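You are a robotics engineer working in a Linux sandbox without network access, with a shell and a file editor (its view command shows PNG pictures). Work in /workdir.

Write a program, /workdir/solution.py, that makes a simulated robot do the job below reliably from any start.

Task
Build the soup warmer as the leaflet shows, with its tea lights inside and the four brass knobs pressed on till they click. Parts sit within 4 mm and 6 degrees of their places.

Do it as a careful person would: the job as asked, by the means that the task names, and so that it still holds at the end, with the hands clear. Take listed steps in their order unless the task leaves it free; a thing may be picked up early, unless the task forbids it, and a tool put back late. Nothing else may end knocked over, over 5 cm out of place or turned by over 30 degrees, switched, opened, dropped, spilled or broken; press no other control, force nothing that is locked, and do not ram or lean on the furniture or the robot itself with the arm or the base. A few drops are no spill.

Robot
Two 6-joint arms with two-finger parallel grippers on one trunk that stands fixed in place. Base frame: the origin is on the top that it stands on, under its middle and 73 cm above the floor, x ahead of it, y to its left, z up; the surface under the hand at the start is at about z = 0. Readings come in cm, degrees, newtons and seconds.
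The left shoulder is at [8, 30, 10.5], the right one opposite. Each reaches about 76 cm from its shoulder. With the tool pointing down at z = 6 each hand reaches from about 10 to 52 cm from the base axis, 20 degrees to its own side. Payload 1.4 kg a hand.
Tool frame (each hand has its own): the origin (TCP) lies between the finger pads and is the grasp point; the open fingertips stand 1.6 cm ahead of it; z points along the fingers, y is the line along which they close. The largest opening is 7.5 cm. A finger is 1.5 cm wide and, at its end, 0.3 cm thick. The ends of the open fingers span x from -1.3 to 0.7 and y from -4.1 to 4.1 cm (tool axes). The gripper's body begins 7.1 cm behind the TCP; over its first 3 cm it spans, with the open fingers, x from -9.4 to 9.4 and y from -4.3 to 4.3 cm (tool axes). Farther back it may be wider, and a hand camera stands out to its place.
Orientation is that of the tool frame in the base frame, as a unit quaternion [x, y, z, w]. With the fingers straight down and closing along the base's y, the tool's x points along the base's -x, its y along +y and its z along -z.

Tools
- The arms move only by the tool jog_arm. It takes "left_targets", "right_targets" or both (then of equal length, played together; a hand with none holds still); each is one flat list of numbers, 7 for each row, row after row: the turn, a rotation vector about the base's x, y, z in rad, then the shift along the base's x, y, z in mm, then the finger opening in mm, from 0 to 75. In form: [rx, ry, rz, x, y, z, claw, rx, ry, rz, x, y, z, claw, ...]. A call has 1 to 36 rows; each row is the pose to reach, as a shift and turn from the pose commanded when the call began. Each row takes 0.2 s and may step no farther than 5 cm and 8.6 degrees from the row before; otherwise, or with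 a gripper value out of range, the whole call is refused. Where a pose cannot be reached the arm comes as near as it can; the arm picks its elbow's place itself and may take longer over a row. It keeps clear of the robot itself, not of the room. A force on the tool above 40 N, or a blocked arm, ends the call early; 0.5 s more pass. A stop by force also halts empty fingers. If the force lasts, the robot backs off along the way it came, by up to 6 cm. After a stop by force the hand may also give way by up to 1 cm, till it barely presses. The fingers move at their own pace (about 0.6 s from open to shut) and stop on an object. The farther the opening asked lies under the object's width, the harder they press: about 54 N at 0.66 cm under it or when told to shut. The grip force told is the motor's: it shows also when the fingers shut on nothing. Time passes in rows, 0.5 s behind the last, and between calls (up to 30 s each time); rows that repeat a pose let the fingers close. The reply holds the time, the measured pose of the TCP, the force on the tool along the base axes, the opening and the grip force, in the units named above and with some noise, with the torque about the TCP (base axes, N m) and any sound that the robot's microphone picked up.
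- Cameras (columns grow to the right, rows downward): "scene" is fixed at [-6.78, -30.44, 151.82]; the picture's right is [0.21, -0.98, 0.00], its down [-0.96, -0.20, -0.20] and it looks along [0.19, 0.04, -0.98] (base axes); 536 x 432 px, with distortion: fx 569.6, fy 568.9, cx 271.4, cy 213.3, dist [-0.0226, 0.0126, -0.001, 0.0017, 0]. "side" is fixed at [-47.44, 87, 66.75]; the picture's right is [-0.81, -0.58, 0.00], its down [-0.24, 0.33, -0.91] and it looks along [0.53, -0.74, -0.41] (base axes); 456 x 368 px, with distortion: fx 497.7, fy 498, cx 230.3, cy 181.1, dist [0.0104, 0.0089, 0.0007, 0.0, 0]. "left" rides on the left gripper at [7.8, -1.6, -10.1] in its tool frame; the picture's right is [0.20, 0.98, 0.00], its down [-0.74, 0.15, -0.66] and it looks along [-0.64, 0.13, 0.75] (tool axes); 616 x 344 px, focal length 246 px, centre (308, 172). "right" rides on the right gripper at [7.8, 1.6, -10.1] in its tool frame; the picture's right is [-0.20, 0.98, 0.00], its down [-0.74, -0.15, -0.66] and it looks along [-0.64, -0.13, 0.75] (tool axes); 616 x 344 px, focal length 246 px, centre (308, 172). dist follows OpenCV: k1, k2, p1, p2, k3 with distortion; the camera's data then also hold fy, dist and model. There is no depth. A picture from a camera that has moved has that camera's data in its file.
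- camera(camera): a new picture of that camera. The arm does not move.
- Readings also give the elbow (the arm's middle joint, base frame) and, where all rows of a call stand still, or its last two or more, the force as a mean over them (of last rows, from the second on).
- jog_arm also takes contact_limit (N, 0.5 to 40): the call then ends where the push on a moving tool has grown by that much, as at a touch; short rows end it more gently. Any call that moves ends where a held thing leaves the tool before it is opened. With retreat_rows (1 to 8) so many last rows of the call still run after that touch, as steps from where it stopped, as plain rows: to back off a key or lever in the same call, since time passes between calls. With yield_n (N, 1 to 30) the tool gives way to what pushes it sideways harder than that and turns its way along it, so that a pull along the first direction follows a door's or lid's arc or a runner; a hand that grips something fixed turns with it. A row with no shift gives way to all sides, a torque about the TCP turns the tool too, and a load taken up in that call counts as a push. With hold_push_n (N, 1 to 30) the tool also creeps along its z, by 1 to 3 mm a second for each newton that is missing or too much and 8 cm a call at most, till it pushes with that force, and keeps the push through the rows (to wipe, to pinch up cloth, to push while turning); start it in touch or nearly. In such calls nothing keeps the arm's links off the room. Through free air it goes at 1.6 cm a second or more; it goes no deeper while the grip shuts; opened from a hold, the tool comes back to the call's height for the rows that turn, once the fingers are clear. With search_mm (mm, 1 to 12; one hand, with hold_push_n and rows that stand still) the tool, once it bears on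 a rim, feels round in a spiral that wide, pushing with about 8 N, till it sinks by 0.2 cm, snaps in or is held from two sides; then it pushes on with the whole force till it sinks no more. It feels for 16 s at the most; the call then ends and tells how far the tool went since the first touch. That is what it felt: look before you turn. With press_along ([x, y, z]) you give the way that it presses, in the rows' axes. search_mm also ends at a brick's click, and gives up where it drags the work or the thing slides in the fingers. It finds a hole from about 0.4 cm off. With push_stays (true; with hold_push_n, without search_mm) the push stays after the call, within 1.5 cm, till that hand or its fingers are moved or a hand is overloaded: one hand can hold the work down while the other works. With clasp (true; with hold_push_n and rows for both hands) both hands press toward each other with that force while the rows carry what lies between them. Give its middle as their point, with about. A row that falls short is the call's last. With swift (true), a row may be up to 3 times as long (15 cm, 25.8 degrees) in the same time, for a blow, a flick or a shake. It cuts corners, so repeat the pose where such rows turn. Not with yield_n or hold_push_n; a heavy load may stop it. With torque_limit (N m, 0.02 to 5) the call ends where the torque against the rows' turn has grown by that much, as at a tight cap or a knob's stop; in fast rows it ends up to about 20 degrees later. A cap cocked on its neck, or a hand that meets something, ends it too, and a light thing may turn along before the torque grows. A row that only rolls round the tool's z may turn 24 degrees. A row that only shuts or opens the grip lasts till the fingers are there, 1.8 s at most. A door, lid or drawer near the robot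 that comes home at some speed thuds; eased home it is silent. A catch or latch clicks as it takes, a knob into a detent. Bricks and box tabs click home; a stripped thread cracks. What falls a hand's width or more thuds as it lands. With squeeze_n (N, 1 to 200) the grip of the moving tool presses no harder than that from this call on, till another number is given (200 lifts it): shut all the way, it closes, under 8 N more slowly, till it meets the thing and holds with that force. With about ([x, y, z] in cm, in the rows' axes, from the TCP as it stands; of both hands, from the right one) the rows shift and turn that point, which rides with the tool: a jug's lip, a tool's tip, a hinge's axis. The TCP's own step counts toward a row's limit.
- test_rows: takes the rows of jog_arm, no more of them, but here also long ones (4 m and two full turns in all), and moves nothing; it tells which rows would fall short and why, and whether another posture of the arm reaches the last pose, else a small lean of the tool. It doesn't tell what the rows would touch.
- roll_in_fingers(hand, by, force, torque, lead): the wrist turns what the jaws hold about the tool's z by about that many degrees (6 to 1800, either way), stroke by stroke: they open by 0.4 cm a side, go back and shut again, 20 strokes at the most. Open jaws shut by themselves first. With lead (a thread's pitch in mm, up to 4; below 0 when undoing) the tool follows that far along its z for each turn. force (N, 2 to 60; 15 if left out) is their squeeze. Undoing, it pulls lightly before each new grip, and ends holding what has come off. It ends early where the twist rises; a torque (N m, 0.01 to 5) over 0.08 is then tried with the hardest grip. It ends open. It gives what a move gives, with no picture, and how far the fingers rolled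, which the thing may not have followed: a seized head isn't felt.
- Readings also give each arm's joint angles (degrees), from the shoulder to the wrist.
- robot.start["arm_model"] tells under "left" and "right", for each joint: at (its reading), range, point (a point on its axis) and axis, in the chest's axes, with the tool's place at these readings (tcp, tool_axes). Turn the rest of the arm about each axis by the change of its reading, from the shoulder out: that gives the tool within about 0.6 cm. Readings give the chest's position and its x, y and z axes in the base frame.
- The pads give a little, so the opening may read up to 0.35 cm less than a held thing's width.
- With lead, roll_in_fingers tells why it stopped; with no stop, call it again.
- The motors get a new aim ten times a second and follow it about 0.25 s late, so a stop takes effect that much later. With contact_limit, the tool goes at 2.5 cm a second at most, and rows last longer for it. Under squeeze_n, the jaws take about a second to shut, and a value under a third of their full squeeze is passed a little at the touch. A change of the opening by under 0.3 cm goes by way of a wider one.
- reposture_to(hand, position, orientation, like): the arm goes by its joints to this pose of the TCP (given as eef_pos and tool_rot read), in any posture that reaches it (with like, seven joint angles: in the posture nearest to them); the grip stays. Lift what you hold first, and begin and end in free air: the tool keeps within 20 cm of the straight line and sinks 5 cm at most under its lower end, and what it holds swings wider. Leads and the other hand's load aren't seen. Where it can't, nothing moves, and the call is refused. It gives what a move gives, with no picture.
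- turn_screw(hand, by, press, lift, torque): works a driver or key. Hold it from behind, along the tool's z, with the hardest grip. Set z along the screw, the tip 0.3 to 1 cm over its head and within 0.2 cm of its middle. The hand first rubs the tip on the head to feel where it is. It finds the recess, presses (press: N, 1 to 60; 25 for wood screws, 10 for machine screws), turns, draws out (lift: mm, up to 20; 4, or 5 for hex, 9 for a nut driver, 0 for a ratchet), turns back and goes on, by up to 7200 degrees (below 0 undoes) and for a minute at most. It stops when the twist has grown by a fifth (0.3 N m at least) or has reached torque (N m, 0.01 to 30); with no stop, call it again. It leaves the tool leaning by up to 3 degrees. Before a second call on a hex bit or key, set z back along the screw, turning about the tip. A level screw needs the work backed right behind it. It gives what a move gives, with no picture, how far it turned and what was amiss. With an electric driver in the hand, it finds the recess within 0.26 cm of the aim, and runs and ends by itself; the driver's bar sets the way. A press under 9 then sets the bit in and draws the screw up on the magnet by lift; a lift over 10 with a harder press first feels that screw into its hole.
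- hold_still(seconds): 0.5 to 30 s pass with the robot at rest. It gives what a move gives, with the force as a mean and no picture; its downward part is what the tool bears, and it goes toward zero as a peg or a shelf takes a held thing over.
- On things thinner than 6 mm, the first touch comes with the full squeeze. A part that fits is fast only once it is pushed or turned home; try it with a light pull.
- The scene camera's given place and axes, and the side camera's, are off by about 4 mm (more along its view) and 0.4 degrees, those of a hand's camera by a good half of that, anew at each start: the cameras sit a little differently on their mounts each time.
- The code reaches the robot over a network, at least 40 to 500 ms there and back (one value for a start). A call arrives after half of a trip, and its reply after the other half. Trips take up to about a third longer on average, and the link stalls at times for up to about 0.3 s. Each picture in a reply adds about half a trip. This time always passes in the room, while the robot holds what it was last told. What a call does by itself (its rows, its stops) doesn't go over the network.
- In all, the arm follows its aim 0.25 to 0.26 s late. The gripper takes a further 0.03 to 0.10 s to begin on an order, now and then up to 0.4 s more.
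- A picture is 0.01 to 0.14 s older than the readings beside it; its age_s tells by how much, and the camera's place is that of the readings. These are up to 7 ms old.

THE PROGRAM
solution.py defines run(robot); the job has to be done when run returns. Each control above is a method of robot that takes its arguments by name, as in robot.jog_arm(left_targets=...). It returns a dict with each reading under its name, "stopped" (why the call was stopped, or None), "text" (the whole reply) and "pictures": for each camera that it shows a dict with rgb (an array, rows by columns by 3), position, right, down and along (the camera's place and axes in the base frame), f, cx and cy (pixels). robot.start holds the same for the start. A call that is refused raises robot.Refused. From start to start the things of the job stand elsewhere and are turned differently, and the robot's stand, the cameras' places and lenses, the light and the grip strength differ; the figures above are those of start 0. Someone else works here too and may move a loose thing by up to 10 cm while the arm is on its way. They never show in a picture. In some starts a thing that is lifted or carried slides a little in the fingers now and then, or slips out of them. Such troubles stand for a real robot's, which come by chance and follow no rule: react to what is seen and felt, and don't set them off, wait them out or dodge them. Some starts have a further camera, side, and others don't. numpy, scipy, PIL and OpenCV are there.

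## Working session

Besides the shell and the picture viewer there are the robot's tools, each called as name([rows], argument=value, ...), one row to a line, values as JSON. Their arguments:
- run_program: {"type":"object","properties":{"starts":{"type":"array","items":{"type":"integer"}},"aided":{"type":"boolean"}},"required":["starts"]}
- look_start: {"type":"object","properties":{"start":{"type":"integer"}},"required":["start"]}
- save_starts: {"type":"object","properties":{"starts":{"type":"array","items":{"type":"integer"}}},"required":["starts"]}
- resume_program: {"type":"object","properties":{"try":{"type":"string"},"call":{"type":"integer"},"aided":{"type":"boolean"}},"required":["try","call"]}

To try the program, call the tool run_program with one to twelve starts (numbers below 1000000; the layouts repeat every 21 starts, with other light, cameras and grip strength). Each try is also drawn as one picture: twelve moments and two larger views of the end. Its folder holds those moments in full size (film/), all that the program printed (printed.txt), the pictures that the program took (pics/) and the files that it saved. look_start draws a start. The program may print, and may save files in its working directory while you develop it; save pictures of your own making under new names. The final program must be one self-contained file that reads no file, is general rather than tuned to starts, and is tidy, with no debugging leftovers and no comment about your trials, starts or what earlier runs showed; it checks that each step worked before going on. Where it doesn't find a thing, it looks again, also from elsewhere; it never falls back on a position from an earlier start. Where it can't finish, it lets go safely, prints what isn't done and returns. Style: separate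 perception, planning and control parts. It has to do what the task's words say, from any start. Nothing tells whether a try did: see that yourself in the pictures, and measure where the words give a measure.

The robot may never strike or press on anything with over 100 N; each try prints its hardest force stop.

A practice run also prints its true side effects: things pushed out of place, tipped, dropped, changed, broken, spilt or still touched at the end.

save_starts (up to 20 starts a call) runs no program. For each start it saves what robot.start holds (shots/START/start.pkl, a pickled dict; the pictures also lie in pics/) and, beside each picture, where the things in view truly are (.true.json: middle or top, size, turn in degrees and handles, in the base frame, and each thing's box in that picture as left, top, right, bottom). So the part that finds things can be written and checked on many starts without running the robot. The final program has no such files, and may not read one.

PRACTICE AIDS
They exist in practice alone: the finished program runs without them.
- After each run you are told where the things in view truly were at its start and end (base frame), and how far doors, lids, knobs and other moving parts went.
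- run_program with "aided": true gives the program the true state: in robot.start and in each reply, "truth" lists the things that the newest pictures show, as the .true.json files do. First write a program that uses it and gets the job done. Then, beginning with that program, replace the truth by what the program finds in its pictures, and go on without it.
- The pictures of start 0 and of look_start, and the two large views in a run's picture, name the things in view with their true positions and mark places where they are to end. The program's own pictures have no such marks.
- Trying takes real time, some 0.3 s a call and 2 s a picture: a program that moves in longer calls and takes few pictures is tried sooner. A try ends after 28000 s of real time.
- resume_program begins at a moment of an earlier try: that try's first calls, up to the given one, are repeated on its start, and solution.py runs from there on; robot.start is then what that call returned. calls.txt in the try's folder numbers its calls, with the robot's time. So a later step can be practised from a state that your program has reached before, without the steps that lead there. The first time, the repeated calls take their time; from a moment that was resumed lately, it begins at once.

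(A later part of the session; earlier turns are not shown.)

```bash
cd /workdir && cat dev_shape.py dev_fit.py dev_base.py dev_cal2.py exp/lib1.py exp/e2.py tab.py mont.py
```

```text
exec(open('/workdir/src/10_geometry.py').read())
import pickle
np.set_printoptions(precision=2,suppress=True,linewidth=170)
def cam_of(p): return pose(p['position'],Rotation.from_matrix(np.array([p['right'],p['down'],p['along']]).T).as_matrix())
exec(open('/workdir/dev_shape.py').read())
exec(open('/workdir/src/20_shapes.py').read())
from grid import crop
from scipy.optimize import least_squares
MOUNT={'left':pose([7.81,-1.62,-9.98],turn(np.radians([-34.39,-27.98,74.65]))),'right':pose([7.81,1.62,-10.14],turn(np.radians([-29.5,-36.28,96.78])))}
def proj(P): return np.c_[P[:,0]/P[:,2]*246.1+308,P[:,1]/P[:,2]*246.1+172]
def cues(rgb):
    f=cv2.GaussianBlur(rgb.astype(np.float32),(0,0),0.6)
    r,g,b=f[...,0],f[...,1],f[...,2]; s=r+g+b+30
    return f,{'dark':-np.log(f.max(2)+15)/2,'brass':3*(g-b)/s,'red':2*(r-g)/s,'white':np.log(f.min(2)+15),'grey':-4*(r-b)/s}
def samp(im,xy): return cv2.remap(im,xy[...,0].astype(np.float32),xy[...,1].astype(np.float32),cv2.INTER_CUBIC,borderMode=cv2.BORDER_REPLICATE)
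def fmask(h):
    m=np.zeros((344,616),np.uint8)
    poly=np.array([(237,117),(241,122),(207,294),(305,300),(318,272),(358,274),(366,150),(377,141),(406,178),(465,245),(501,308),(450,344),(120,344),(128,315),(86,243),(106,219),(204,149)])
    if h=='right': poly[:,0]=616-poly[:,0]; poly[:,1]+=3
    cv2.fillPoly(m,[poly],1); return cv2.dilate(m,np.ones((7,7)))
def measure(f,cu,mask,M,shape,reach):
    eye=inverse(M)[:3,3]; P,Tn,O,K=shape.outline(eye,1/246)
    C=carry(M,P); ok=C[:,2]>2; P,Tn,O,K,C=P[ok],Tn[ok],O[ok],K[ok],C[ok]
    u=proj(C); t=unit(proj(carry(M,P+.01*Tn))-u); n=np.c_[-t[:,1],t[:,0]]; n*=np.sign(((proj(carry(M,P+.01*O))-u)*n).sum(1))[:,None]
    ok=(u[:,0]>3)&(u[:,0]<612)&(u[:,1]>3)&(u[:,1]<340); ok[ok]=mask[u[ok,1].astype(int),u[ok,0].astype(int)]==0
    P,K,u,n=P[ok],K[ok],u[ok],n[ok]
    if len(P)==0: return P,u,n,np.zeros(0),np.zeros(0,bool)
    s=np.arange(-reach-2,reach+2.01,.5); xy=u[:,None]+s[None,:,None]*n[:,None]
    c=samp(f,xy); g=np.linalg.norm(c[:,5:-3]-c[:,3:-5],axis=2); q=np.zeros(c.shape[:2])
    for k in set(K): q[K==k]=samp(cu[k],xy[K==k])
    d=q[:,1:-7]-q[:,7:-1]
    sc=np.clip(d/0.25,0,1)*np.sqrt(g); sc[:,1:-1]*=(g[:,1:-1]>=g[:,2:])&(g[:,1:-1]>=g[:,:-2]); sc[:,[0,-1]]=0
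    i=np.clip(sc.argmax(1),1,g.shape[1]-2); r=np.arange(len(i)); a,b,cc=g[r,i-1],g[r,i],g[r,i+1]
    off=s[4:-4][i]+.5*np.clip((a-cc)/(2*(a-2*b+cc)-1e-6),-.5,.5)
    return P,u,n,off,(d[r,i]>0.12)&(sc[r,i]>0)
def fit(f,cu,mask,M,shape,reaches=(20,12,8,5,3,2,2)):
    M0=M
    for reach in reaches:
        P,u,n,off,ok=measure(f,cu,mask,M,shape,reach); P,n,tg=P[ok],n[ok],(u+n*off[:,None])[ok]
        def res(x):
            Mx=pose(x[:3],turn(x[3:]))@M
            return np.r_[((proj(carry(Mx,P))-tg)*n).sum(1),gap(M0,Mx)/np.r_[3,3,3,.2,.2,.2]]
        x=least_squares(res,np.zeros(6),loss='cauchy',f_scale=max(.4,reach/5)).x; M=pose(x[:3],turn(x[3:]))@M
    r=res(x)[:-6]
    return M,ok.mean(),np.median(np.abs(r))
def overlay(rgb,M,shape,box=(0,0,616,344),sc=2,g=.6,cr=None):
    if cr is None: cr=crop(rgb[:,:,::-1],box,sc,g,0)
    P=shape.outline(inverse(M)[:3,3],1/246)[0]; C=carry(M,P); C=C[C[:,2]>1]
    for u,v in proj(C): cv2.circle(cr,(int((u-box[0]+.5)*sc),int((v-box[1]+.5)*sc)),1,(0,255,0),-1)
    return cr
exec(open('/workdir/dev_fit.py').read())
d=dict(px=10.,py=5.5,lx=11.45,ly=6.95,z0=.7,z1=1.55,top=7.8,out=.86,inn=.86,gw=.37,pr=.39,pz=9.5)
def base(d):
    B=[((-d['lx'],-d['ly'],d['z0']),(d['lx'],d['ly'],d['z1']),'dark')]; Dr=[]
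    for sx,sy in itertools.product((-1,1),repeat=2):
        def bx(a0,a1,b0,b1): B.append(((sx*(d['px']+a0),sy*(d['py']+b0),d['z1']),(sx*(d['px']+a1),sy*(d['py']+b1),d['top']),'dark'))
        o,i,g=d['out'],d['inn'],d['gw']
        bx(-.4,o,-.4,o); bx(-i,-.4,g,o); bx(-i,-.4,-o,-g); bx(g,o,-i,-.4); bx(-o,-g,-i,-.4)
        Dr.append((sx*d['px'],sy*d['py'],d['pr'],d['top'],d['pz'],'brass'))
    return Shape(B,Dr,spacing=.3)
L=pickle.load(open('runs/006_start2/log.pkl','rb'))
T=pose([32.3,2.2,0],yaw=-87*DEG); V=[]
for l in L[:11]+[L[17],L[24],L[26],L[30],L[32]]:
    if l['left_grip_width']<7 or 'left' not in l['pictures']: continue
    p=l['pictures']['left']; f,cu=cues(p['rgb']); M=inverse(cam_of(p))@T
    M,a,b=fit(f,cu,fmask('left'),M,base(d)); V.append([f,cu,M,p,l]); print(round(a,2),round(b,2),end='; ')
keys=['lx','ly','z0','z1','out','inn','pr','pz','py']
for it in range(4):
    S=base(d); rows=[];rhs=[]
    for k,v in enumerate(V):
        f,cu,M=v[:3]; P,u,n,off,ok=measure(f,cu,fmask('left'),M,S,3 if it<2 else 2); P,u,n,off=P[ok],u[ok],n[ok],off[ok]
        J=np.zeros((len(P),len(keys)+6*len(V)))
        from scipy.spatial import cKDTree
        eye=inverse(M)[:3,3]
        allP=lambda S_: np.vstack([S_.corners[0],S_.outline(eye,1/246)[0]])
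        for j,kk in enumerate(keys):
            d2=dict(d); d2[kk]+=.002; Q=allP(base(d2)); dist,i=cKDTree(Q).query(P); P2=np.where(dist[:,None]<.01,Q[i],P)
            J[:,j]=((proj(carry(M,P2))-u)*n).sum(1)/.002
        for j in range(6):
            x=np.zeros(6);x[j]=1e-4; J[:,len(keys)+6*k+j]=((proj(carry(pose(x[:3],turn(x[3:]))@M,P))-u)*n).sum(1)/1e-4
        rows.append(J);rhs.append(off)
    J=np.vstack(rows);r=np.concatenate(rhs); x=np.zeros(J.shape[1])
    for _ in range(8):
        w=1/(1+((r-J@x)/.4)**2); x=np.linalg.solve(J.T@(J*w[:,None])+np.eye(len(x))*1,J.T@(w*r))
    for j,kk in enumerate(keys): d[kk]+=x[j]
    for k,v in enumerate(V): y=x[len(keys)+6*k:][:6]; v[2]=pose(y[:3],turn(y[3:]))@v[2]
    print({k:round(float(v),3) for k,v in d.items()},np.median(abs(r-J@x)))
for f,cu,M,p,l in V:
    true=T@inverse(M)@inverse(MOUNT['left']); read=cam_of(p)@inverse(MOUNT['left']); g=gap(read,true)
    print(np.delete(l['left_joint angles'],2),g[:3],g[3:]/DEG)
pickle.dump((d,[v[2:] for v in V]),open('v/basefit.pkl','wb'))
S=base(d)
cv2.imwrite('v/a.png',np.vstack([np.hstack([overlay(V[i][3]['rgb'],V[i][2],S,(100,0,600,260),1.8) for i in r]) for r in ((1,2),(3,7),(9,11))]))
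exec(open('/workdir/dev_fit.py').read()); exec(open('src/50_kinematics.py').read())
out=pickle.load(open('v/cal.pkl','rb'))
def grav(ch,q):
    T,pl=ch.forward(q); T=T[0]; pl=pl[0]; J=ch.jacobian(q); ax=J[3:].T
    com=carry(T,[-4,0,-11]); pts=[ch.foot,pl[0],pl[1],pl[2],pl[3],pl[3]]
    ms=[((pl[0]+pl[1])/2,1.4,1),((pl[1]+pl[2])/2,1.0,2),(pl[3],.45,3),(com,1.0,5)]
    return np.array([sum(np.cross(p-pts[j],[0,0,-9.81*m])@ax[j]/100 for p,m,k in ms if k>=j) for j in range(6)])
for s,(h,model,T,D) in out.items():
    ch=Chain(model,np.array([0,0,10.5])); Q=[ch.solve(C@inverse(MOUNT[h]))[0] for C,M in D]; G=[grav(ch,q) for q in Q]
    print('start',s,h)
    def build(x,q,g,mode):
        dq=x[3:9].copy()
        if 'f' in mode: dq[1:5]+=x[15:19]*g[1:5]*.1
        if 'b' in mode: dq[3:6]+=x[19:22]*np.tanh(g[3:6]/.05)
        Tt=ch.tool(q+dq*DEG)
        if 'w' in mode: Tt=pose(x[22:25]*.1+ch.foot,turn(np.r_[x[25:27]*DEG,0]))@pose(-ch.foot)@Tt
        if 'r' in mode: Tt=Tt@pose((0,0,0),turn(x[12:15]*DEG))
        return Tt@pose(x[9:12]*.1)@MOUNT[h]
    for mode in ('','r','rf','rfb','rfbw'):
        def res(x):
            B=nudged(T,np.r_[x[0]*.1,x[1]*.1,0,0,0,x[2]*DEG]); r=[]
            for q,g,(C,M) in zip(Q,G,D):
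                e=gap(build(x,q,g,mode)@M,B); r+=list(e[:3]*10)+list(e[3:]/DEG*3)
            return np.r_[r,x[:3]/.4,x[3:]/5]
        o=least_squares(res,np.zeros(27),loss='soft_l1'); x=o.x; r=o.fun[:6*len(D)].reshape(-1,6)
        print(' ',mode.ljust(4),'rms mm',np.sqrt((r[:,:3]**2).mean(0)),'deg',np.sqrt((r[:,3:]**2).mean(0))/3,'dq',x[3:9],'t',x[9:12],*(['r',x[12:15]] if 'r' in mode else []),*(['f',x[15:19]] if mode=='rfb' else []),*(['b',x[19:22]] if mode=='rfb' else []),*(['w',x[22:27]] if 'w' in mode else []))
import pickle,time
np.set_printoptions(precision=2,suppress=True,linewidth=160)
MOUNT={'left':pose([7.81,-1.62,-9.98],turn(np.radians([-34.39,-27.98,74.65]))),'right':pose([7.81,1.62,-10.14],turn(np.radians([-29.5,-36.28,96.78])))}
class Bot:
    def __init__(s,robot):
        s.r=robot; s.last=robot.start; s.grip={'left':75,'right':75}; s.log=[]
        s.ch={h:Chain(robot.start['arm_model'][h],np.array([0,0,10.5])) for h in HANDS}
    def pose(s,h): return pose(s.last[h+'_eef_pos'],Rotation.from_quat(s.last[h+'_tool_rot']).as_matrix())
    def q(s,h): return s.ch[h].solve(s.pose(h))[0]
    def rows(s,h,rows,**k):
        s.last=s.r.jog_arm(**{h+'_targets':[float(x) for r in rows for x in r]},**k)
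        for l in s.last['text'].split('\n'):
            if not any(l.startswith(x) for x in ('time','left_','right_','chest','left joints','right joints')): print('  |',l[:250])
        return s.last
    def path(s,h,Ts,**k):
        for i in range(0,len(Ts),36):
            T0=s.pose(h) if i==0 else Ts[i-1]
            s.rows(h,[np.r_[gap(T0,T)[3:],10*gap(T0,T)[:3],s.grip[h]] for T in Ts[i:i+36]],**k)
    def joints(s,h,*qs):
        q0=s.q(h); Ts=[]
        for q in qs:
            for n in range(1,200):
                t=s.ch[h].forward(q0+np.linspace(0,1,n+1)[:,None]*(q-q0))[0]; g=np.array([gap(a,b) for a,b in zip(t,t[1:])])
                if np.linalg.norm(g[:,:3],axis=1).max()<4.5 and np.linalg.norm(g[:,3:],axis=1).max()<8*DEG: break
            Ts+=list(t[1:]); q0=q
        s.path(h,Ts)
    def line(s,h,T,step=3,**k):
        T0=s.pose(h); g=gap(T0,T); n=max(1,int(np.ceil(max(norm(g[:3])/step,norm(g[3:])/.13))))
        s.path(h,[nudged(T0,g*i/n) for i in range(1,n+1)],**k)
    def high(s,h,q):
        T=s.ch[h].tool(q); r=np.clip(norm((T[:3,3]-s.ch[h].foot)[:2]),18,34)
        o=s.ch[h].solve(pose(s.ch[h].foot+[r,0,19],tool_rotation(0,20*DEG)))[0]; o[0]=q[0]; o[5]=q[5]; return o
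    def travel(s,h,T):
        q=s.ch[h].solve(T)[0]; s.joints(h,s.high(h,s.q(h)),s.high(h,q),q)
    def pic(s,c,**k):
        r=s.r.camera(camera=c); s.log.append({**s.last,**r,**k}); return r['pictures'][c]
    def save(s): pickle.dump((s.r.start,s.log),open('log.pkl','wb'))
PARK=np.radians([0,-35,115,80,90,0])
def run(robot):
    b=Bot(robot); t=time.time(); rng=np.random.default_rng(0)
    tr=robot.start['truth']; base=[x for x in tr if x['name']=='warmer base'][0]; c=np.array(base['centre'])
    for h in HANDS:
        b.line(h,pose(b.pose(h)[:3,3]+[-3,0,5],tool_rotation(0,15*DEG))) ; b.joints(h,PARK)
    b.pic('scene')
    h='left' if c[1]>0 else 'right'; ch=b.ch[h]; az=math.atan2(c[1]-ch.foot[1],c[0]-6)
    fr=[]
    for r_,z,pt in ((22,14,10),(36,13,5)):
        T=pose(ch.foot+[r_*math.cos(az),r_*math.sin(az),z],tool_rotation(az,pt*DEG)); b.travel(h,T)
        b.last=robot.reposture_to(hand=h,position=list(T[:3,3]),orientation=list(Rotation.from_matrix(T[:3,:3]).as_quat()))
        q0=ch.solve(T)[0]; qc=q0.copy(); fr.append((qc.copy(),b.q(h),b.last[h+'_force']))
        for i in range(28):
            qn=qc+rng.normal(size=6)*(.35 if i%7 else 1)*DEG-0.1*(qc-q0); g=gap(ch.tool(qc),ch.tool(qn)); qc=qn
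            b.rows(h,[np.r_[g[3:],10*g[:3],75]]); fr.append((qc.copy(),b.q(h),b.last[h+'_force']))
            if i%7==6:
                b.last=robot.hold_still(seconds=1); fr.append((qc.copy(),b.q(h),b.last[h+'_force']))
    pickle.dump(fr,open('fr.pkl','wb')); print('t',time.time()-t,b.last['time_s'])
    # base from many postures
    n=0; Q=[]
    while len(Q)<18 and n<20000:
        n+=1; hd=az+rng.uniform(-110,110)*DEG; R=tool_rotation(hd,rng.uniform(-10,35)*DEG)@turn([rng.uniform(-.3,.3),0,0]); C=pose((0,0,0),R)@MOUNT[h]
        d=C[:3,:3]@unit([rng.uniform(-.3,.3),-.3,1]); p=np.array([c[0],c[1],2])-d*rng.uniform(22,40)-C[:3,3]; T=pose(p,R); q=ch.solve(T)[0]
        cam=p+C[:3,3]
        if ch.margin(q)[0]>.05 and p[2]>14 and cam[2]>14 and 12<p[0]<38 and cam[0]<42 and norm(cam[:2])>12 and abs(p[1]-ch.foot[1])<36 and abs(cam[1]-ch.foot[1])<40 and cam[1]>c[1]-55: Q.append(q)
    Q.sort(key=lambda q:q[5])
    for q in Q: b.joints(h,q); b.pic(h,tag='base')
    b.joints(h,b.high(h,b.q(h)),PARK); print('t',time.time()-t,b.last['time_s'])
    # leaning and upturned things
    first=True
    for x in tr:
        if x['name'] in('brass corner knob','tea light','candle cup') and (x['tilt'] or (first and 'knob' in x['name'] and 14<x['centre'][0]<30 and x['centre'][2]>1.5)):
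            if not x['tilt']: first=False
            p=np.array(x['centre']); h='left' if p[1]>0 else 'right'; ch=b.ch[h]; az=math.atan2(p[1]-ch.foot[1],p[0]-6)
            near=norm((p-c)[:2])<19 or (p[0]>26 and abs(p[1]-c[1]+30)<20); k=0
            for hd,pt,up in ((0,0,5),(-50,0,5),(50,0,5),(0,20,4),(0,-15,6)):
                R=tool_rotation(az+hd*DEG,pt*DEG); T=pose(p+[0,0,11 if near else up],R); T[:3,3]-=R[:,0]*(4 if near else 0)*-1; q=ch.solve(T)[0]
                if ch.margin(q)[0]<.02: continue
                if k==0: b.travel(h,T)
                else: b.joints(h,q)
                k+=1; b.pic(h,tag=x)
            if k: b.line(h,shifted(b.pose(h),[0,0,3])); b.joints(h,b.high(h,b.q(h)),PARK)
    b.save(); print('t',time.time()-t,b.last['time_s'])
import json,glob,pickle,sys
def truth(s):
    out=[]
    for f in glob.glob(f'shots/{s}/pics/*.true.json'):
        for t in json.load(open(f))['things']:
            if not any(t['name']==o['name'] and t['centre']==o['centre'] for o in out): out.append(t)
    return out
if __name__=='__main__':
  for s in range(int(sys.argv[1]),int(sys.argv[2])):
    T=truth(s); d=pickle.load(open(f'shots/{s}/start.pkl','rb'))
    print('---',s,list(d['pictures']), d['chest position'])
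    for n in ['warmer base','warmer grate','long flower tile','short flower tile','candle cup','tea light','brass corner knob']:
        print('  ',n[:12].ljust(12),' '.join(f"({t['centre'][0]:.0f},{t['centre'][1]:.0f},{t['centre'][2]}"+(f" y{t['yaw']:.0f}" if 'warmer' in n or 'tile' in n or t['tilt'] else '')+(f" T{t['tilt']}" if t['tilt'] else '')+")" for t in T if t['name']==n))
import sys,cv2,numpy as np
# mont.py out cols scale files...
out,cols,sc=sys.argv[1],int(sys.argv[2]),float(sys.argv[3]); fs=sys.argv[4:]
ims=[]
for f in fs:
    opt=f.split('@'); im=cv2.imread(opt[0])
    for o in opt[1:]:
        if o=='r': im=im[::-1,::-1].copy()
        elif o[0]=='g': im=(255*(im/255.)**float(o[1:])).astype(np.uint8)
        else:
            x0,y0,x1,y1=map(int,o.split(',')); im=im[y0:y1,x0:x1]
    im=cv2.resize(im,None,fx=sc,fy=sc,interpolation=cv2.INTER_CUBIC if sc>1 else cv2.INTER_AREA)
    cv2.putText(im,opt[0].split('/')[-1][:-4][:24],(3,14),0,0.45,(0,255,0),1); ims.append(im)
H=max(i.shape[0] for i in ims);W=max(i.shape[1] for i in ims)
rows=(len(ims)+cols-1)//cols; M=np.zeros((rows*H,cols*W,3),np.uint8)
for k,i in enumerate(ims): M[k//cols*H:k//cols*H+i.shape[0],k%cols*W:k%cols*W+i.shape[1]]=i
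cv2.imwrite(out,M)
```

View /workdir/start0/pics/000_scene.png

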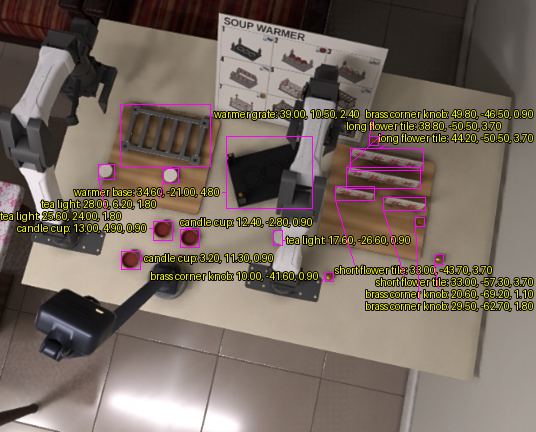

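View /workdir/start0/pics/000_side.png

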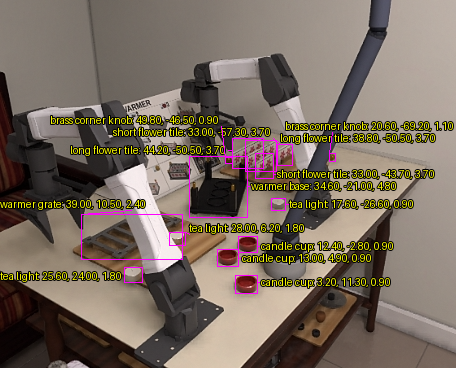

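```bash
cd /workdir && python3 tab.py 0 21; cat dev_top.py dev_knobs.py grid.py; ls v runs/007_start1/pics | head -80
```

```text
--- 0 ['scene', 'right', 'left', 'side'] [-0.0, -0.02, 10.52]
   warmer base  (35,-21,4.8 y117)
   warmer grate (39,10,2.4 y-90)
   long flower  (44,-50,3.7 y-90) (39,-50,3.7 y-90)
   short flower (33,-44,3.7 y-90) (33,-57,3.7 y-90)
   candle cup   (3,11,0.9) (12,-3,0.9) (13,5,0.9)
   tea light    (28,6,1.8) (18,-27,0.9) (26,24,1.8)
   brass corner (21,-69,1.1 y-4 T90) (10,-42,0.9) (50,-46,0.9) (30,-63,1.8)
--- 1 ['scene', 'right', 'left', 'side'] [-0.0, -0.0, 10.51]
   warmer base  (38,20,4.8 y-90)
   warmer grate (39,50,2.4 y-90)
   long flower  (44,-10,3.7 y-90) (39,-10,3.7 y-90)
   short flower (33,-4,3.7 y-90) (33,-17,3.7 y-90)
   candle cup   (6,60,0.9) (14,25,0.9) (21,49,1.8)
   tea light    (12,46,0.9) (17,68,0.9) (19,17,0.9)
   brass corner (44,6,0.9 y-151 T180) (58,-11,0.9) (8,-0,0.9) (32,-26,1.3 y128 T33)
--- 2 ['scene', 'right', 'left', 'side'] [0.03, -0.02, 10.52]
   warmer base  (32,2,4.8 y-87)
   warmer grate (39,30,2.4 y-90)
   long flower  (44,-30,3.7 y-90) (39,-30,3.7 y-90)
   short flower (33,-24,3.7 y-90) (33,-37,3.7 y-90)
   candle cup   (22,40,1.8) (36,51,0.9) (19,22,1.8)
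   tea light    (25,33,1.8) (9,13,0.9) (16,-9,0.9)
   brass corner (42,-17,1.8) (19,8,0.9) (16,-1,0.9) (20,-46,1.3 y-170 T31)
--- 3 ['scene', 'right', 'left', 'side'] [-0.0, -0.01, 10.49]
   warmer base  (37,21,4.8 y-74)
   warmer grate (39,50,2.4 y-90)
   long flower  (42,-9,3.7 y-91) (37,-9,3.7 y-91)
   short flower (32,-2,3.7 y-91) (31,-16,3.7 y-91)
   candle cup   (12,42,0.9) (21,14,0.9) (20,69,0.9)
   tea light    (27,50,1.8) (6,48,0.9) (30,70,0.9)
   brass corner (22,-30,0.9) (58,-3,0.9) (51,-11,0.9) (28,-2,1.8)
--- 4 ['scene', 'right', 'left', 'side'] [-0.0, -0.02, 10.49]
   warmer base  (33,-10,4.8 y-90)
   warmer grate (39,20,2.4 y-90)
   long flower  (44,-40,3.7 y-90) (39,-40,3.7 y-90)
   short flower (33,-34,3.7 y-90) (33,-47,3.7 y-90)
   candle cup   (12,18,0.9) (21,2,0.9) (25,29,1.8)
   tea light    (23,20,1.8) (35,36,1.3 y-57 T17) (31,5,1.3 y90 T17)
   brass corner (14,-12,0.9) (15,-53,0.9 y-102 T180) (32,-56,1.3 y118 T33) (42,-26,1.3 y-54 T32)
--- 5 ['scene', 'right', 'left', 'side'] [-0.02, 0.0, 10.5]
   warmer base  (33,-22,4.8 y6)
   warmer grate (39,10,2.4 y-90)
   long flower  (43,-50,3.7 y-93) (37,-50,3.7 y-93)
   short flower (32,-43,3.7 y-93) (31,-56,3.7 y-93)
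   candle cup   (26,18,1.8) (21,3,1.8) (10,1,0.9)
   tea light    (16,-7,0.9) (16,-16,0.9) (15,16,0.9)
   brass corner (24,-59,1.8) (32,-68,0.9) (17,-27,0.9) (12,-50,0.9)
--- 6 ['scene', 'right', 'left', 'side'] [0.0, -0.01, 10.49]
   warmer base  (25,-10,4.8 y-168)
   warmer grate (38,20,2.4 y-91)
   long flower  (44,-40,3.7 y-90) (39,-40,3.7 y-90)
   short flower (33,-34,3.7 y-90) (33,-47,3.7 y-90)
   candle cup   (20,41,0.9) (1,12,0.9) (38,41,0.9)
   tea light    (25,5,1.5 y142 T24) (19,17,1.8) (21,23,1.8)
   brass corner (21,-47,1.8) (29,-28,1.8) (16,-25,0.9) (20,-59,0.9)
--- 7 ['scene', 'right', 'left', 'side'] [-0.01, 0.01, 10.5]
   warmer base  (29,-14,4.8 y-82)
   warmer grate (34,16,2.4 y-90)
   long flower  (39,-46,3.7 y-90) (34,-46,3.7 y-90)
   short flower (28,-39,3.7 y-90) (28,-52,3.7 y-90)
   candle cup   (31,36,0.9) (5,-10,0.9) (16,5,1.8)
   tea light    (15,-11,0.9) (23,30,1.4 y-19 T21) (4,14,0.9)
   brass corner (27,-67,0.9) (13,-22,0.9) (34,-26,1.1 y-175 T90) (13,-61,0.9)
--- 8 ['scene', 'right', 'left', 'side'] [0.01, 0.01, 10.51]
   warmer base  (34,-5,4.8 y-89)
   warmer grate (34,26,2.4 y-90)
   long flower  (39,-36,3.7 y-90) (34,-36,3.7 y-90)
   short flower (28,-29,3.7 y-90) (28,-42,3.7 y-90)
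   candle cup   (20,5,0.9) (20,46,0.9) (22,-11,0.9)
   tea light    (-0,11,0.9) (7,10,0.9) (39,10,0.9)
   brass corner (43,-34,1.3 y131 T32) (14,-25,1.8) (20,-53,0.9 y-24 T180) (9,-43,1.1 y-93 T87)
--- 9 ['scene', 'right', 'left', 'side'] [-0.0, -0.0, 10.5]
   warmer base  (34,-0,4.8 y-88)
   warmer grate (39,30,2.4 y-90)
   long flower  (44,-30,3.7 y-90) (39,-30,3.7 y-90)
   short flower (33,-24,3.7 y-90) (33,-37,3.7 y-90)
   candle cup   (28,40,1.8) (28,30,1.8) (19,-3,0.9)
   tea light    (22,5,0.9) (18,34,1.4 y179 T18) (17,17,1.3 y171 T15)
   brass corner (24,-13,0.9 y-70 T180) (52,-25,0.9) (12,6,0.9) (14,-25,0.9)
--- 10 ['scene', 'right', 'left', 'side'] [0.01, 0.01, 10.5]
   warmer base  (33,20,4.8 y-90)
   warmer grate (39,50,2.4 y-90)
   long flower  (41,-13,3.7 y-93) (36,-12,3.7 y-93)
   short flower (30,-5,3.7 y-93) (30,-19,3.7 y-93)
   candle cup   (28,47,1.8) (11,46,0.9) (16,19,0.9)
   tea light    (36,72,0.9) (22,30,0.9) (7,65,0.9)
   brass corner (44,23,0.9) (23,4,0.9) (45,13,0.9) (19,10,0.9)
--- 11 ['scene', 'right', 'left', 'side'] [-0.0, -0.01, 10.51]
   warmer base  (30,-5,4.8 y-94)
   warmer grate (38,29,2.4 y-90)
   long flower  (44,-36,3.7 y-90) (39,-36,3.7 y-90)
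   short flower (33,-29,3.7 y-90) (33,-42,3.7 y-90)
   candle cup   (3,14,0.9) (20,45,1.4 y20 T14) (9,-5,0.9)
   tea light    (42,7,0.9) (20,35,1.8) (18,20,1.6 y-174 T30)
   brass corner (17,-4,0.9) (41,-15,0.9) (14,-31,0.9) (25,-49,1.8)
--- 12 ['scene', 'right', 'left', 'side'] [-0.0, -0.0, 10.5]
   warmer base  (35,18,4.8 y-93)
   warmer grate (39,50,2.4 y-90)
   long flower  (44,-10,3.7 y-89) (38,-10,3.7 y-89)
   short flower (33,-4,3.7 y-89) (33,-17,3.7 y-89)
   candle cup   (29,72,0.9) (14,53,0.9) (17,29,0.9)
   tea light    (25,40,1.8) (12,44,0.9) (12,14,0.9)
   brass corner (9,-7,0.9) (14,3,0.9) (28,-15,1.8) (14,-7,0.9)
--- 13 ['scene', 'right', 'left', 'side'] [0.0, 0.01, 10.51]
   warmer base  (36,-21,4.8 y-100)
   warmer grate (39,10,2.4 y-90)
   long flower  (44,-50,3.7 y-90) (39,-50,3.7 y-90)
   short flower (33,-44,3.7 y-90) (33,-57,3.7 y-90)
   candle cup   (20,-16,0.9) (28,10,1.8) (26,-3,1.8)
   tea light    (22,25,1.6 y-61 T28) (9,1,0.9) (10,11,0.9)
   brass corner (26,-63,1.8) (32,-66,1.3 y23 T29) (58,-48,0.9) (21,-63,1.8)
--- 14 ['scene', 'right', 'left', 'side'] [-0.0, -0.01, 10.5]
   warmer base  (36,23,4.8 y-92)
   warmer grate (39,50,2.4 y-90)
   long flower  (43,-9,3.7 y-92) (38,-9,3.7 y-92)
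   short flower (32,-2,3.7 y-92) (32,-16,3.7 y-92)
   candle cup   (27,65,1.7 y-84 T24) (28,50,1.8) (24,41,1.8)
   tea light    (22,63,1.8) (7,49,0.9) (17,24,0.9)
   brass corner (35,4,1.8) (22,13,0.9) (30,-25,1.1 y1 T88) (22,-31,0.9)
--- 15 ['scene', 'right', 'left', 'side'] [-0.01, -0.0, 10.5]
   warmer base  (32,8,4.8 y-87)
   warmer grate (38,39,2.4 y-89)
   long flower  (44,-20,3.7 y-90) (39,-20,3.7 y-90)
   short flower (33,-14,3.7 y-90) (33,-27,3.7 y-90)
   candle cup   (19,45,1.8) (44,20,0.9) (19,26,1.8)
   tea light    (24,56,0.9) (19,16,0.9) (19,1,0.9)
   brass corner (12,-11,0.9) (52,-18,0.9) (18,-19,1.3 y-15 T34) (45,-5,1.3 y59 T29)
--- 16 ['scene', 'right', 'left', 'side'] [-0.01, -0.0, 10.49]
   warmer base  (27,20,4.8 y-73)
   warmer grate (39,50,2.4 y-90)
   long flower  (43,-10,3.7 y-89) (38,-11,3.7 y-89)
   short flower (32,-4,3.7 y-89) (32,-18,3.7 y-89)
   candle cup   (25,54,1.8) (4,46,0.9) (6,63,0.9)
   tea light    (28,42,1.8) (32,66,1.3 y112 T17) (21,37,1.8)
   brass corner (12,17,0.9) (45,21,0.9) (9,6,0.9) (28,-10,1.8)
--- 17 ['scene', 'right', 'left', 'side'] [0.01, -0.0, 10.48]
   warmer base  (36,-9,4.8 y-101)
   warmer grate (39,20,2.4 y-90)
   long flower  (44,-40,3.7 y-90) (39,-40,3.7 y-90)
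   short flower (33,-34,3.7 y-90) (33,-47,3.7 y-90)
   candle cup   (26,42,0.9) (22,10,1.8) (12,-3,0.9)
   tea light    (14,22,0.9) (38,41,0.9) (13,7,0.9)
   brass corner (60,-40,0.9) (29,-38,1.8) (14,-43,0.9) (38,-23,0.9 y120 T180)
--- 18 ['scene', 'right', 'left', 'side'] [0.02, -0.0, 10.51]
   warmer base  (30,14,4.8 y174)
   warmer grate (39,50,2.4 y-90)
   long flower  (44,-10,3.7 y-90) (39,-10,3.7 y-90)
   short flower (33,-4,3.7 y-90) (33,-17,3.7 y-90)
   candle cup   (40,31,0.9) (6,53,0.9) (15,33,0.9)
   tea light    (23,55,1.8) (21,44,1.8) (14,45,0.9)
   brass corner (9,3,0.9) (21,26,0.9) (20,-22,1.8) (26,-7,1.8)
--- 19 ['scene', 'right', 'left', 'side'] [0.01, 0.01, 10.49]
   warmer base  (36,1,4.8 y74)
   warmer grate (39,30,2.4 y-90)
   long flower  (43,-30,3.7 y-92) (38,-30,3.7 y-92)
   short flower (32,-23,3.7 y-92) (32,-36,3.7 y-92)
   candle cup   (34,50,0.9) (18,-3,0.9) (20,6,0.9)
   tea light    (13,46,0.9) (12,14,0.9) (22,18,1.8)
   brass corner (23,-32,1.8) (16,-9,0.9) (6,-45,0.9) (27,-36,1.8)
--- 20 ['scene', 'right', 'left', 'side'] [-0.01, -0.0, 10.5]
   warmer base  (29,-21,4.8 y157)
   warmer grate (39,10,2.4 y-90)
   long flower  (44,-50,3.7 y-90) (39,-50,3.7 y-90)
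   short flower (33,-44,3.7 y-90) (33,-57,3.7 y-90)
   candle cup   (21,30,0.9) (12,1,0.9) (26,0,1.8)
   tea light    (6,14,0.9) (44,-6,0.9) (23,11,1.8)
   brass corner (4,-47,0.9) (16,-33,1.1 y-148 T90) (26,-37,1.8) (13,-70,0.9)
exec(open('/workdir/dev_fit.py').read())
def sproj(p,P):
    C=carry(inverse(cam_of(p)),P); K=np.array([[p['f'],0,p['cx']],[0,p.get('fy',p['f']),p['cy']],[0,0,1]])
    return cv2.projectPoints(C,np.zeros(3),np.zeros(3),K,np.array(p.get('dist',np.zeros(5)),float))[0][:,0]
def back(p,uv):
    K=np.array([[p['f'],0,p['cx']],[0,p.get('fy',p['f']),p['cy']],[0,0,1]]); x=cv2.undistortPoints(np.array([[uv]],float),K,np.array(p.get('dist',np.zeros(5)),float))[0,0]
    return cam_of(p)[:3,:3]@np.r_[x,1]
def top(p,z,res=7,yc=0):
    xs=np.arange(75,-12,-1/res); ys=np.arange(yc+62,yc-62,-1/res); Y,X=np.meshgrid(ys,xs)
    u=sproj(p,np.c_[X.ravel(),Y.ravel(),np.full(X.size,z)]).reshape(*X.shape,2).astype(np.float32)
    im=cv2.remap(np.ascontiguousarray(p['rgb'][:,:,::-1]),u[...,0],u[...,1],cv2.INTER_CUBIC)
    for x in range(-10,75,5):
        cv2.putText(im,str(x),(0,int((75-x)*res)+4),0,.35,(0,255,0))
        for y in range(yc-60,yc+61,5): cv2.circle(im,(int((yc+62-y)*res),int((75-x)*res)),1,(0,255,0),-1)
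    for y in range(yc-60,yc+61,10): cv2.putText(im,str(y),(int((yc+62-y)*res)-8,10),0,.35,(0,255,0))
    return im
if __name__=='__main__':
    ims=[]
    for s,yc in ((1,20),(8,-5),(7,-15),(4,-10)):
        st,L=pickle.load(open(f'runs/007_start{s}/log.pkl','rb')); ims.append(top(L[0]['pictures']['scene'],.9,7,yc))
    cv2.imwrite('v/a.png',np.vstack([np.hstack(ims[:2]),np.hstack(ims[2:])]))
exec(open('/workdir/dev_fit.py').read())
rows={}
for s in (1,8,7,4):
    st,L=pickle.load(open(f'runs/007_start{s}/log.pkl','rb'))
    for l in L:
        x=l.get('tag')
        if not isinstance(x,dict): continue
        h=list(l['pictures'])[0]; p=l['pictures'][h]; u=proj(carry(inverse(cam_of(p)),[x['centre']]))[0].astype(int)
        r=40 if 'knob' in x['name'] else 56
        im=cv2.copyMakeBorder(p['rgb'][:,:,::-1],100,100,100,100,0)[u[1]+100-r:u[1]+100+r,u[0]+100-r:u[0]+100+r]
        if im.shape[:2]!=(2*r,2*r): im=np.zeros((80,80,3),np.uint8)
        im=cv2.resize(im,(176,176),interpolation=cv2.INTER_CUBIC); cv2.putText(im,f"s{s} T{x['tilt']}",(2,12),0,.45,(255,0,0))
        rows.setdefault((s,tuple(x['centre'])),[]).append(im)
R=[np.hstack((v+[np.zeros((176,176,3),np.uint8)]*5)[:5]) for v in rows.values()]
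if len(R)%2: R.append(R[0]*0)
cv2.imwrite('v/a.png',np.hstack([np.vstack(R[:len(R)//2]),np.vstack(R[len(R)//2:])]))
import cv2,numpy as np
def crop(im,box,sc,g=0.6,step=20):
    x0,y0,x1,y1=box
    c=cv2.resize((255*(im[y0:y1,x0:x1]/255.)**g).astype(np.uint8),None,fx=sc,fy=sc,interpolation=cv2.INTER_CUBIC)
    if step:
      for x in range((x0//step+1)*step,x1,step):
        X=int((x-x0+.5)*sc); cv2.line(c,(X,0),(X,8),(0,255,0),1); cv2.putText(c,str(x),(X-12,20),0,0.38,(0,160,0),1)
        for y in range((y0//step+1)*step,y1,step): cv2.circle(c,(X,int((y-y0+.5)*sc)),1,(0,255,0),-1)
      for y in range((y0//step+1)*step,y1,step):
        Y=int((y-y0+.5)*sc); cv2.putText(c,str(y),(0,Y+4),0,0.38,(0,160,0),1)
    return c
runs/007_start1/pics:
000_left.json
000_left.png
000_right.json
000_right.png
000_scene.json
000_scene.png
000_side.json
000_side.png
006_scene.json
006_scene.png
089_left.json
089_left.png
092_left.json
092_left.png
094_left.json
094_left.png
096_left.json
096_left.png
099_left.json
099_left.png
101_left.json
101_left.png
103_left.json
103_left.png
105_left.json
105_left.png
108_left.json
108_left.png
110_left.json
110_left.png
113_left.json
113_left.png
115_left.json
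115_left.png
117_left.json
117_left.png
120_left.json
120_left.png
122_left.json
122_left.png
124_left.json
124_left.png
127_left.json
127_left.png
129_left.json
129_left.png
133_left.json
133_left.png
138_right.json
138_right.png
140_right.json
140_right.png
143_right.json
143_right.png
145_right.json
145_right.png

v:
a.png
b.png
basefit.pkl
cal.pkl
scenes0.png
scenes1.png
scenes2.png
scenes3.png
```

```bash
cd /workdir && python3 -c "
import pickle
d=pickle.load(open('shots/0/start.pkl','rb'))
print(d.keys()); print(d['text'][:1500]); print({k:v for k,v in d['pictures']['scene'].items() if k!='rgb'}); print(d['arm_model'])
"; cat shots/0/pics/000_scene.true.json | head -c 2500
```

```text
dict_keys(['stopped', 'text', 'time_s', 'left_eef_pos', 'left_tool_rot', 'left_force', 'left_ft_torque', 'left_grip_width', 'left_finger_force', 'left_joint angles', 'left_elbow', 'right_eef_pos', 'right_tool_rot', 'right_force', 'right_ft_torque', 'right_grip_width', 'right_finger_force', 'right_joint angles', 'right_elbow', 'chest position', 'chest axes', 'pictures', 'arm_model'])
time_s: 0.0
left_eef_pos: [39.88, 29.64, 11.23]
left_tool_rot: [0.0, 1.0, -0.003, -0.007]
left_force: [-1.0, 0.5, -0.6]
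left_ft_torque: [-0.03, 0.0, 0.0]
left_grip_width: 7.49
left_finger_force: 0.1
left_joint angles: [0.4, 25.6, 0.0, 76.2, 79.0, 89.7, 0.4]
left_elbow: [19.35, 30.07, 34.2]
right_eef_pos: [39.93, -29.61, 11.89]
right_tool_rot: [-0.001, 1.0, 0.004, -0.013]
right_force: [0.2, -0.4, -0.1]
right_ft_torque: [0.02, -0.04, -0.01]
right_grip_width: 7.51
right_finger_force: 0.1
right_joint angles: [0.4, 26.6, 0.0, 73.4, 81.6, 89.6, 0.3]
right_elbow: [19.78, -30.12, 34.09]
chest position: [-0.0, -0.02, 10.52]
chest axes: [[1.0, 0.0, 0.0], [0.0, 1.0, 0.0], [0.0, 0.0, 1.0]]
{'position': array([ -6.78, -30.44, 151.82]), 'right': array([ 0.2071, -0.9783,  0.    ]), 'down': array([-0.9591, -0.2031, -0.197 ]), 'along': array([ 0.1927,  0.0408, -0.9804]), 'f': 569.6, 'cx': 271.4, 'cy': 213.3, 'fy': 568.9, 'dist': array([-0.0226,  0.0126, -0.001 ,  0.0017,  0.    ]), 'model': 'radial', 'age_s': 0.043}
{'left': {'at': [0.39, 25.6, 0.0, 76.16, 79.04, 89.67, 0.43], 'range': [[-148.0, 173.0], [-88.0, 118.0], [0.0, 0.0], [2.0, 175.0], [-88.0, 88.0], [2.0, 178.0], [-118.0, 118.0]], 'point': [[6.0, 30.0, -4.09], [8.0, 29.98, 0.0], [8.0, 29.98, 0.0], [19.41, 29.91, 23.81], [44.61, 29.73, 24.69], [48.46, 29.71, 17.24], [44.46, 29.72, 13.76]], 'axis': [[0.0, 0.0, -1.0], [0.0069, 1.0, 0.0], [0.0, 0.0, 0.0], [0.0069, 1.0, 0.0], [0.0069, 1.0, 0.0], [0.9999, -0.0069, -0.0139], [0.014, 0.0057, 0.9999]], 'slides': [False, False, False, False, False, False, False], 'tcp': [39.88, 29.64, 0.73], 'tool_axes': [[-0.9999, -0.0006, 0.014], [-0.0006, 1.0, -0.0057], [-0.014, -0.0057, -0.9999]]}, 'right': {'at': [0.41, 26.58, 0.0, 73.35, 81.59, 89.63, 0.31], 'range': [[-148.0, 173.0], [-88.0, 118.0], [0.0, 0.0], [2.0, 175.0], [-88.0, 88.0], [2.0, 178.0], [-118.0, 118.0]], 'point': [[6.0, -30.0, -4.09], [8.0, -29.98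, 0.0], [8.0, -29.98, 0.0], [19.81, -29.9, 23.61], [44.98, -29.72, 25.3], [48.73, -29.69, 17.8], [44.69, -29.7, 14.37]], 'axis': [[0.0, 0.0, 1.0], [-0.0072, 1.0, 0.0], [0.0, 0.0, 0.0], [-0.0072, 1.0, 0.0], [-0.0072, 1.0, 0.0], [-0.9996, -0.0072, 0.0264], [-0.0265, 0.0062, -0.9996]], 'slides': [False, False, False, False, False, False, False], 'tcp': [39.94, -29.62, 1.39], 'tool_axes': [[-0.9997, -0.0018, 0.0264], [-0.0016, 1.0, 0.0063], [-0.0265, 0.0062, -0.9996]]}}
{"time_s": 0.0, "things": [{"name": "warmer base", "centre": [34.6, -21.0, 4.8], "size": [23.0, 14.0, 9.6], "yaw": 117.0, "tilt": 0, "foot_top_z": [0.0, 9.6], "box": [226, 136, 312, 208]}, {"name": "candle cup", "centre": [3.2, 11.3, 0.9], "size": [4.8, 4.8, 1.7], "yaw": -143.0, "tilt": 0, "foot_top_z": [0.0, 1.7], "box": [121, 251, 140, 269]}, {"name": "tea light", "centre": [28.0, 6.2, 1.8], "size": [3.8, 3.8, 1.7], "yaw": -43.0, "tilt": 0, "foot_top_z": [0.9, 2.6], "box": [163, 168, 178, 183]}, {"name": "candle cup", "centre": [12.4, -2.8, 0.9], "size": [4.8, 4.8, 1.7], "yaw": 93.0, "tilt": 0, "foot_top_z": [0.0, 1.7], "box": [180, 229, 199, 247]}, {"name": "tea light", "centre": [17.6, -26.6, 0.9], "size": [3.8, 3.8, 1.7], "yaw": -106.0, "tilt": 0, "foot_top_z": [0.0, 1.7], "box": [273, 230, 282, 245]}, {"name": "candle cup", "centre": [13.0, 4.9, 0.9], "size": [4.8, 4.8, 1.7], "yaw": 152.0, "tilt": 0, "foot_top_z": [0.0, 1.7], "box": [153, 221, 172, 240]}, {"name": "tea light", "centre": [25.6, 24.0, 1.8], "size": [3.8, 3.8, 1.7], "yaw": 24.0, "tilt": 0, "foot_top_z": [0.9, 2.6], "box": [98, 164, 114, 179]}, {"name": "long flower tile", "centre": [44.2, -50.5, 3.7], "size": [19.0, 0.5, 5.6], "yaw": -90.0, "tilt": 0, "foot_top_z": [0.9, 6.5], "box": [350, 148, 423, 170]}, {"name": "long flower tile", "centre":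 [38.8, -50.5, 3.7], "size": [19.0, 0.5, 5.6], "yaw": -90.0, "tilt": 0, "foot_top_z": [0.9, 6.5], "box": [346, 167, 420, 188]}, {"name": "short flower tile", "centre": [33.0, -43.7, 3.7], "size": [10.0, 0.5, 5.6], "yaw": -90.0, "tilt": 0, "foot_top_z": [0.9, 6.5], "box": [335, 186, 374, 200]}, {"name": "short flower tile", "centre": [33.0, -57.3, 3.7], "size": [10.0, 0.5, 5.6], "yaw": -90.0, "tilt": 0, "foot_top_z": [0.9, 6.5], "box": [383, 197, 425, 210]}, {"name": "warmer grate", "centre": [39.0, 10.5, 2.4], "size": [22.6, 13.6, 0.6], "yaw": -90.0, "tilt": 0, "foot_top_z": [2.1, 2.7], "handles": [[39.0, 8.5, 2.4]], "box": [120, 104, 210, 166]}, {"name": "brass corner knob", "centre": [20.6, -69.2, 1.1], "size": [2.2, 2.1, 1.8], "yaw": -4.0, "tilt": 90, "foot_top_z": [-0.2, 2.4], "box": [434, 254, 443, 264]}, {"name": "brass corner knob", "centre": [10.0, -41.6, 0.9], "size": [2.2, 2.1, 1.8], "yaw": -99.0, "tilt": 0, "foot_top_z": [0.0, 1.8], "box": [325, 272, 333, 281]}, {"name": "brass corner knob", "centre": [49.8, -46.5, 0.9], "size": [2.2, 2.1, 1.8], "yaw": 95.0, "tilt": 0, "foot_top_z": [0.0, 1.8], "box": [369, 136, 378, 145]}, {"name": "br
```

```bash
cd /workdir && ls runs/006_start2/pics/*.png | wc -l; python3 - <<'E'
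import pickle
L=pickle.load(open('runs/006_start2/log.pkl','rb'))
for i,l in enumerate(L): print(i,list(l['pictures']),l['left_eef_pos'],l['right_eef_pos'],l['left_grip_width'],l['right_grip_width'])
E
ls runs/006_start2/pics/*.png | tr '\n' ' '
```

```text
38
0 ['left'] [28.18, 1.98, 11.99] [34.03, -29.87, 15.06] 7.48 7.49
1 ['left'] [32.81, 1.93, 11.99] [34.03, -29.83, 15.06] 7.48 7.49
2 ['left'] [34.55, 1.98, 11.77] [34.03, -29.84, 15.05] 7.48 7.49
3 ['left'] [31.89, 8.21, 12.95] [34.02, -29.82, 15.05] 7.48 7.49
4 ['left'] [32.1, 0.59, 13.0] [34.02, -29.85, 15.05] 7.48 7.49
5 ['left'] [32.35, 0.3, 12.81] [34.02, -29.84, 15.05] 7.48 7.49
6 ['left'] [26.46, -2.89, 11.98] [34.02, -29.84, 15.05] 7.48 7.49
7 ['left'] [26.63, 11.91, 11.9] [34.02, -29.84, 15.05] 7.48 7.49
8 ['left'] [26.42, 12.73, 12.35] [34.02, -29.84, 15.04] 7.48 7.49
9 ['left'] [26.52, 12.26, 12.07] [34.01, -29.84, 15.04] 7.48 7.49
10 ['left'] [20.04, 11.74, 12.06] [34.01, -29.84, 15.04] 7.48 7.49
11 ['left'] [38.96, 30.01, 12.0] [34.01, -29.84, 15.04] 7.48 7.49
12 ['left'] [33.98, 30.02, 8.09] [34.01, -29.85, 15.04] 7.48 7.49
13 ['left'] [39.07, 30.1, 8.22] [34.01, -29.84, 15.04] 7.48 7.49
14 ['left'] [24.95, 37.02, 8.07] [34.0, -29.85, 15.03] 7.48 7.49
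15 ['left'] [19.08, 21.85, 7.15] [34.0, -29.85, 15.03] 7.48 7.49
16 ['left'] [19.58, 8.14, 6.26] [34.0, -29.85, 15.03] 7.48 7.49
17 ['left'] [15.98, 4.78, 3.26] [34.0, -29.85, 15.03] 7.48 7.49
18 ['right'] [25.2, 20.22, 15.09] [29.79, -30.03, 11.07] 7.48 7.49
19 ['right'] [25.2, 20.22, 15.09] [35.93, -29.92, 11.19] 7.48 7.49
20 ['right'] [25.21, 20.22, 15.1] [37.97, -30.05, 11.06] 7.48 7.49
21 ['right'] [25.21, 20.22, 15.1] [35.94, -39.96, 11.1] 7.48 7.49
22 ['right'] [25.22, 20.23, 15.1] [20.03, -45.75, 7.04] 7.48 7.49
23 ['right'] [27.96, 8.97, 13.9] [30.24, -15.91, 26.01] 7.48 7.49
24 ['left'] [27.96, 8.97, 13.9] [30.24, -15.91, 26.01] 7.48 7.49
25 ['right'] [27.96, 9.05, 13.98] [30.25, -15.9, 26.01] 7.48 7.49
26 ['left'] [27.96, 9.05, 13.98] [30.25, -15.9, 26.01] 7.48 7.49
27 ['right'] [28.0, 8.98, 14.03] [30.25, -15.9, 26.02] 0.0 7.49
28 ['left'] [28.0, 8.98, 14.03] [30.25, -15.9, 26.02] 0.0 7.49
29 ['right'] [27.93, 8.98, 13.95] [30.26, -15.9, 26.02] 0.0 7.49
30 ['left'] [27.93, 8.98, 13.95] [30.26, -15.9, 26.02] 0.0 7.49
31 ['right'] [27.9, 9.07, 13.94] [30.26, -15.9, 26.02] 4.01 7.49
32 ['left'] [27.9, 9.07, 13.94] [30.26, -15.9, 26.02] 4.01 7.49
33 ['side'] [27.9, 9.07, 13.94] [30.26, -15.9, 26.02] 4.01 7.49
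runs/006_start2/pics/000_left.png runs/006_start2/pics/000_right.png runs/006_start2/pics/000_scene.png runs/006_start2/pics/000_side.png runs/006_start2/pics/006_left.png runs/006_start2/pics/008_left.png runs/006_start2/pics/010_left.png runs/006_start2/pics/013_left.png runs/006_start2/pics/015_left.png runs/006_start2/pics/017_left.png runs/006_start2/pics/019_left.png runs/006_start2/pics/022_left.png runs/006_start2/pics/024_left.png runs/006_start2/pics/026_left.png runs/006_start2/pics/029_left.png runs/006_start2/pics/032_left.png runs/006_start2/pics/037_left.png runs/006_start2/pics/041_left.png runs/006_start2/pics/046_left.png runs/006_start2/pics/051_left.png runs/006_start2/pics/055_left.png runs/006_start2/pics/060_left.png runs/006_start2/pics/066_right.png runs/006_start2/pics/070_right.png runs/006_start2/pics/075_right.png runs/006_start2/pics/080_right.png runs/006_start2/pics/084_right.png runs/006_start2/pics/092_right.png runs/006_start2/pics/093_left.png runs/006_start2/pics/097_right.png runs/006_start2/pics/098_left.png runs/006_start2/pics/101_right.png runs/006_start2/pics/102_left.png runs/006_start2/pics/106_right.png runs/006_start2/pics/107_left.png runs/006_start2/pics/110_right.png runs/006_start2/pics/111_left.png runs/006_start2/pics/112_side.png 
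```

```bash
cd /workdir && P=runs/006_start2/pics; python3 mont.py v/a.png 3 0.95 $P/006_left.png $P/008_left.png $P/013_left.png $P/037_left.png $P/046_left.png $P/051_left.png $P/055_left.png $P/060_left.png $P/066_right.png $P/075_right.png $P/080_right.png $P/098_left.png
```

```text
(no output)
```

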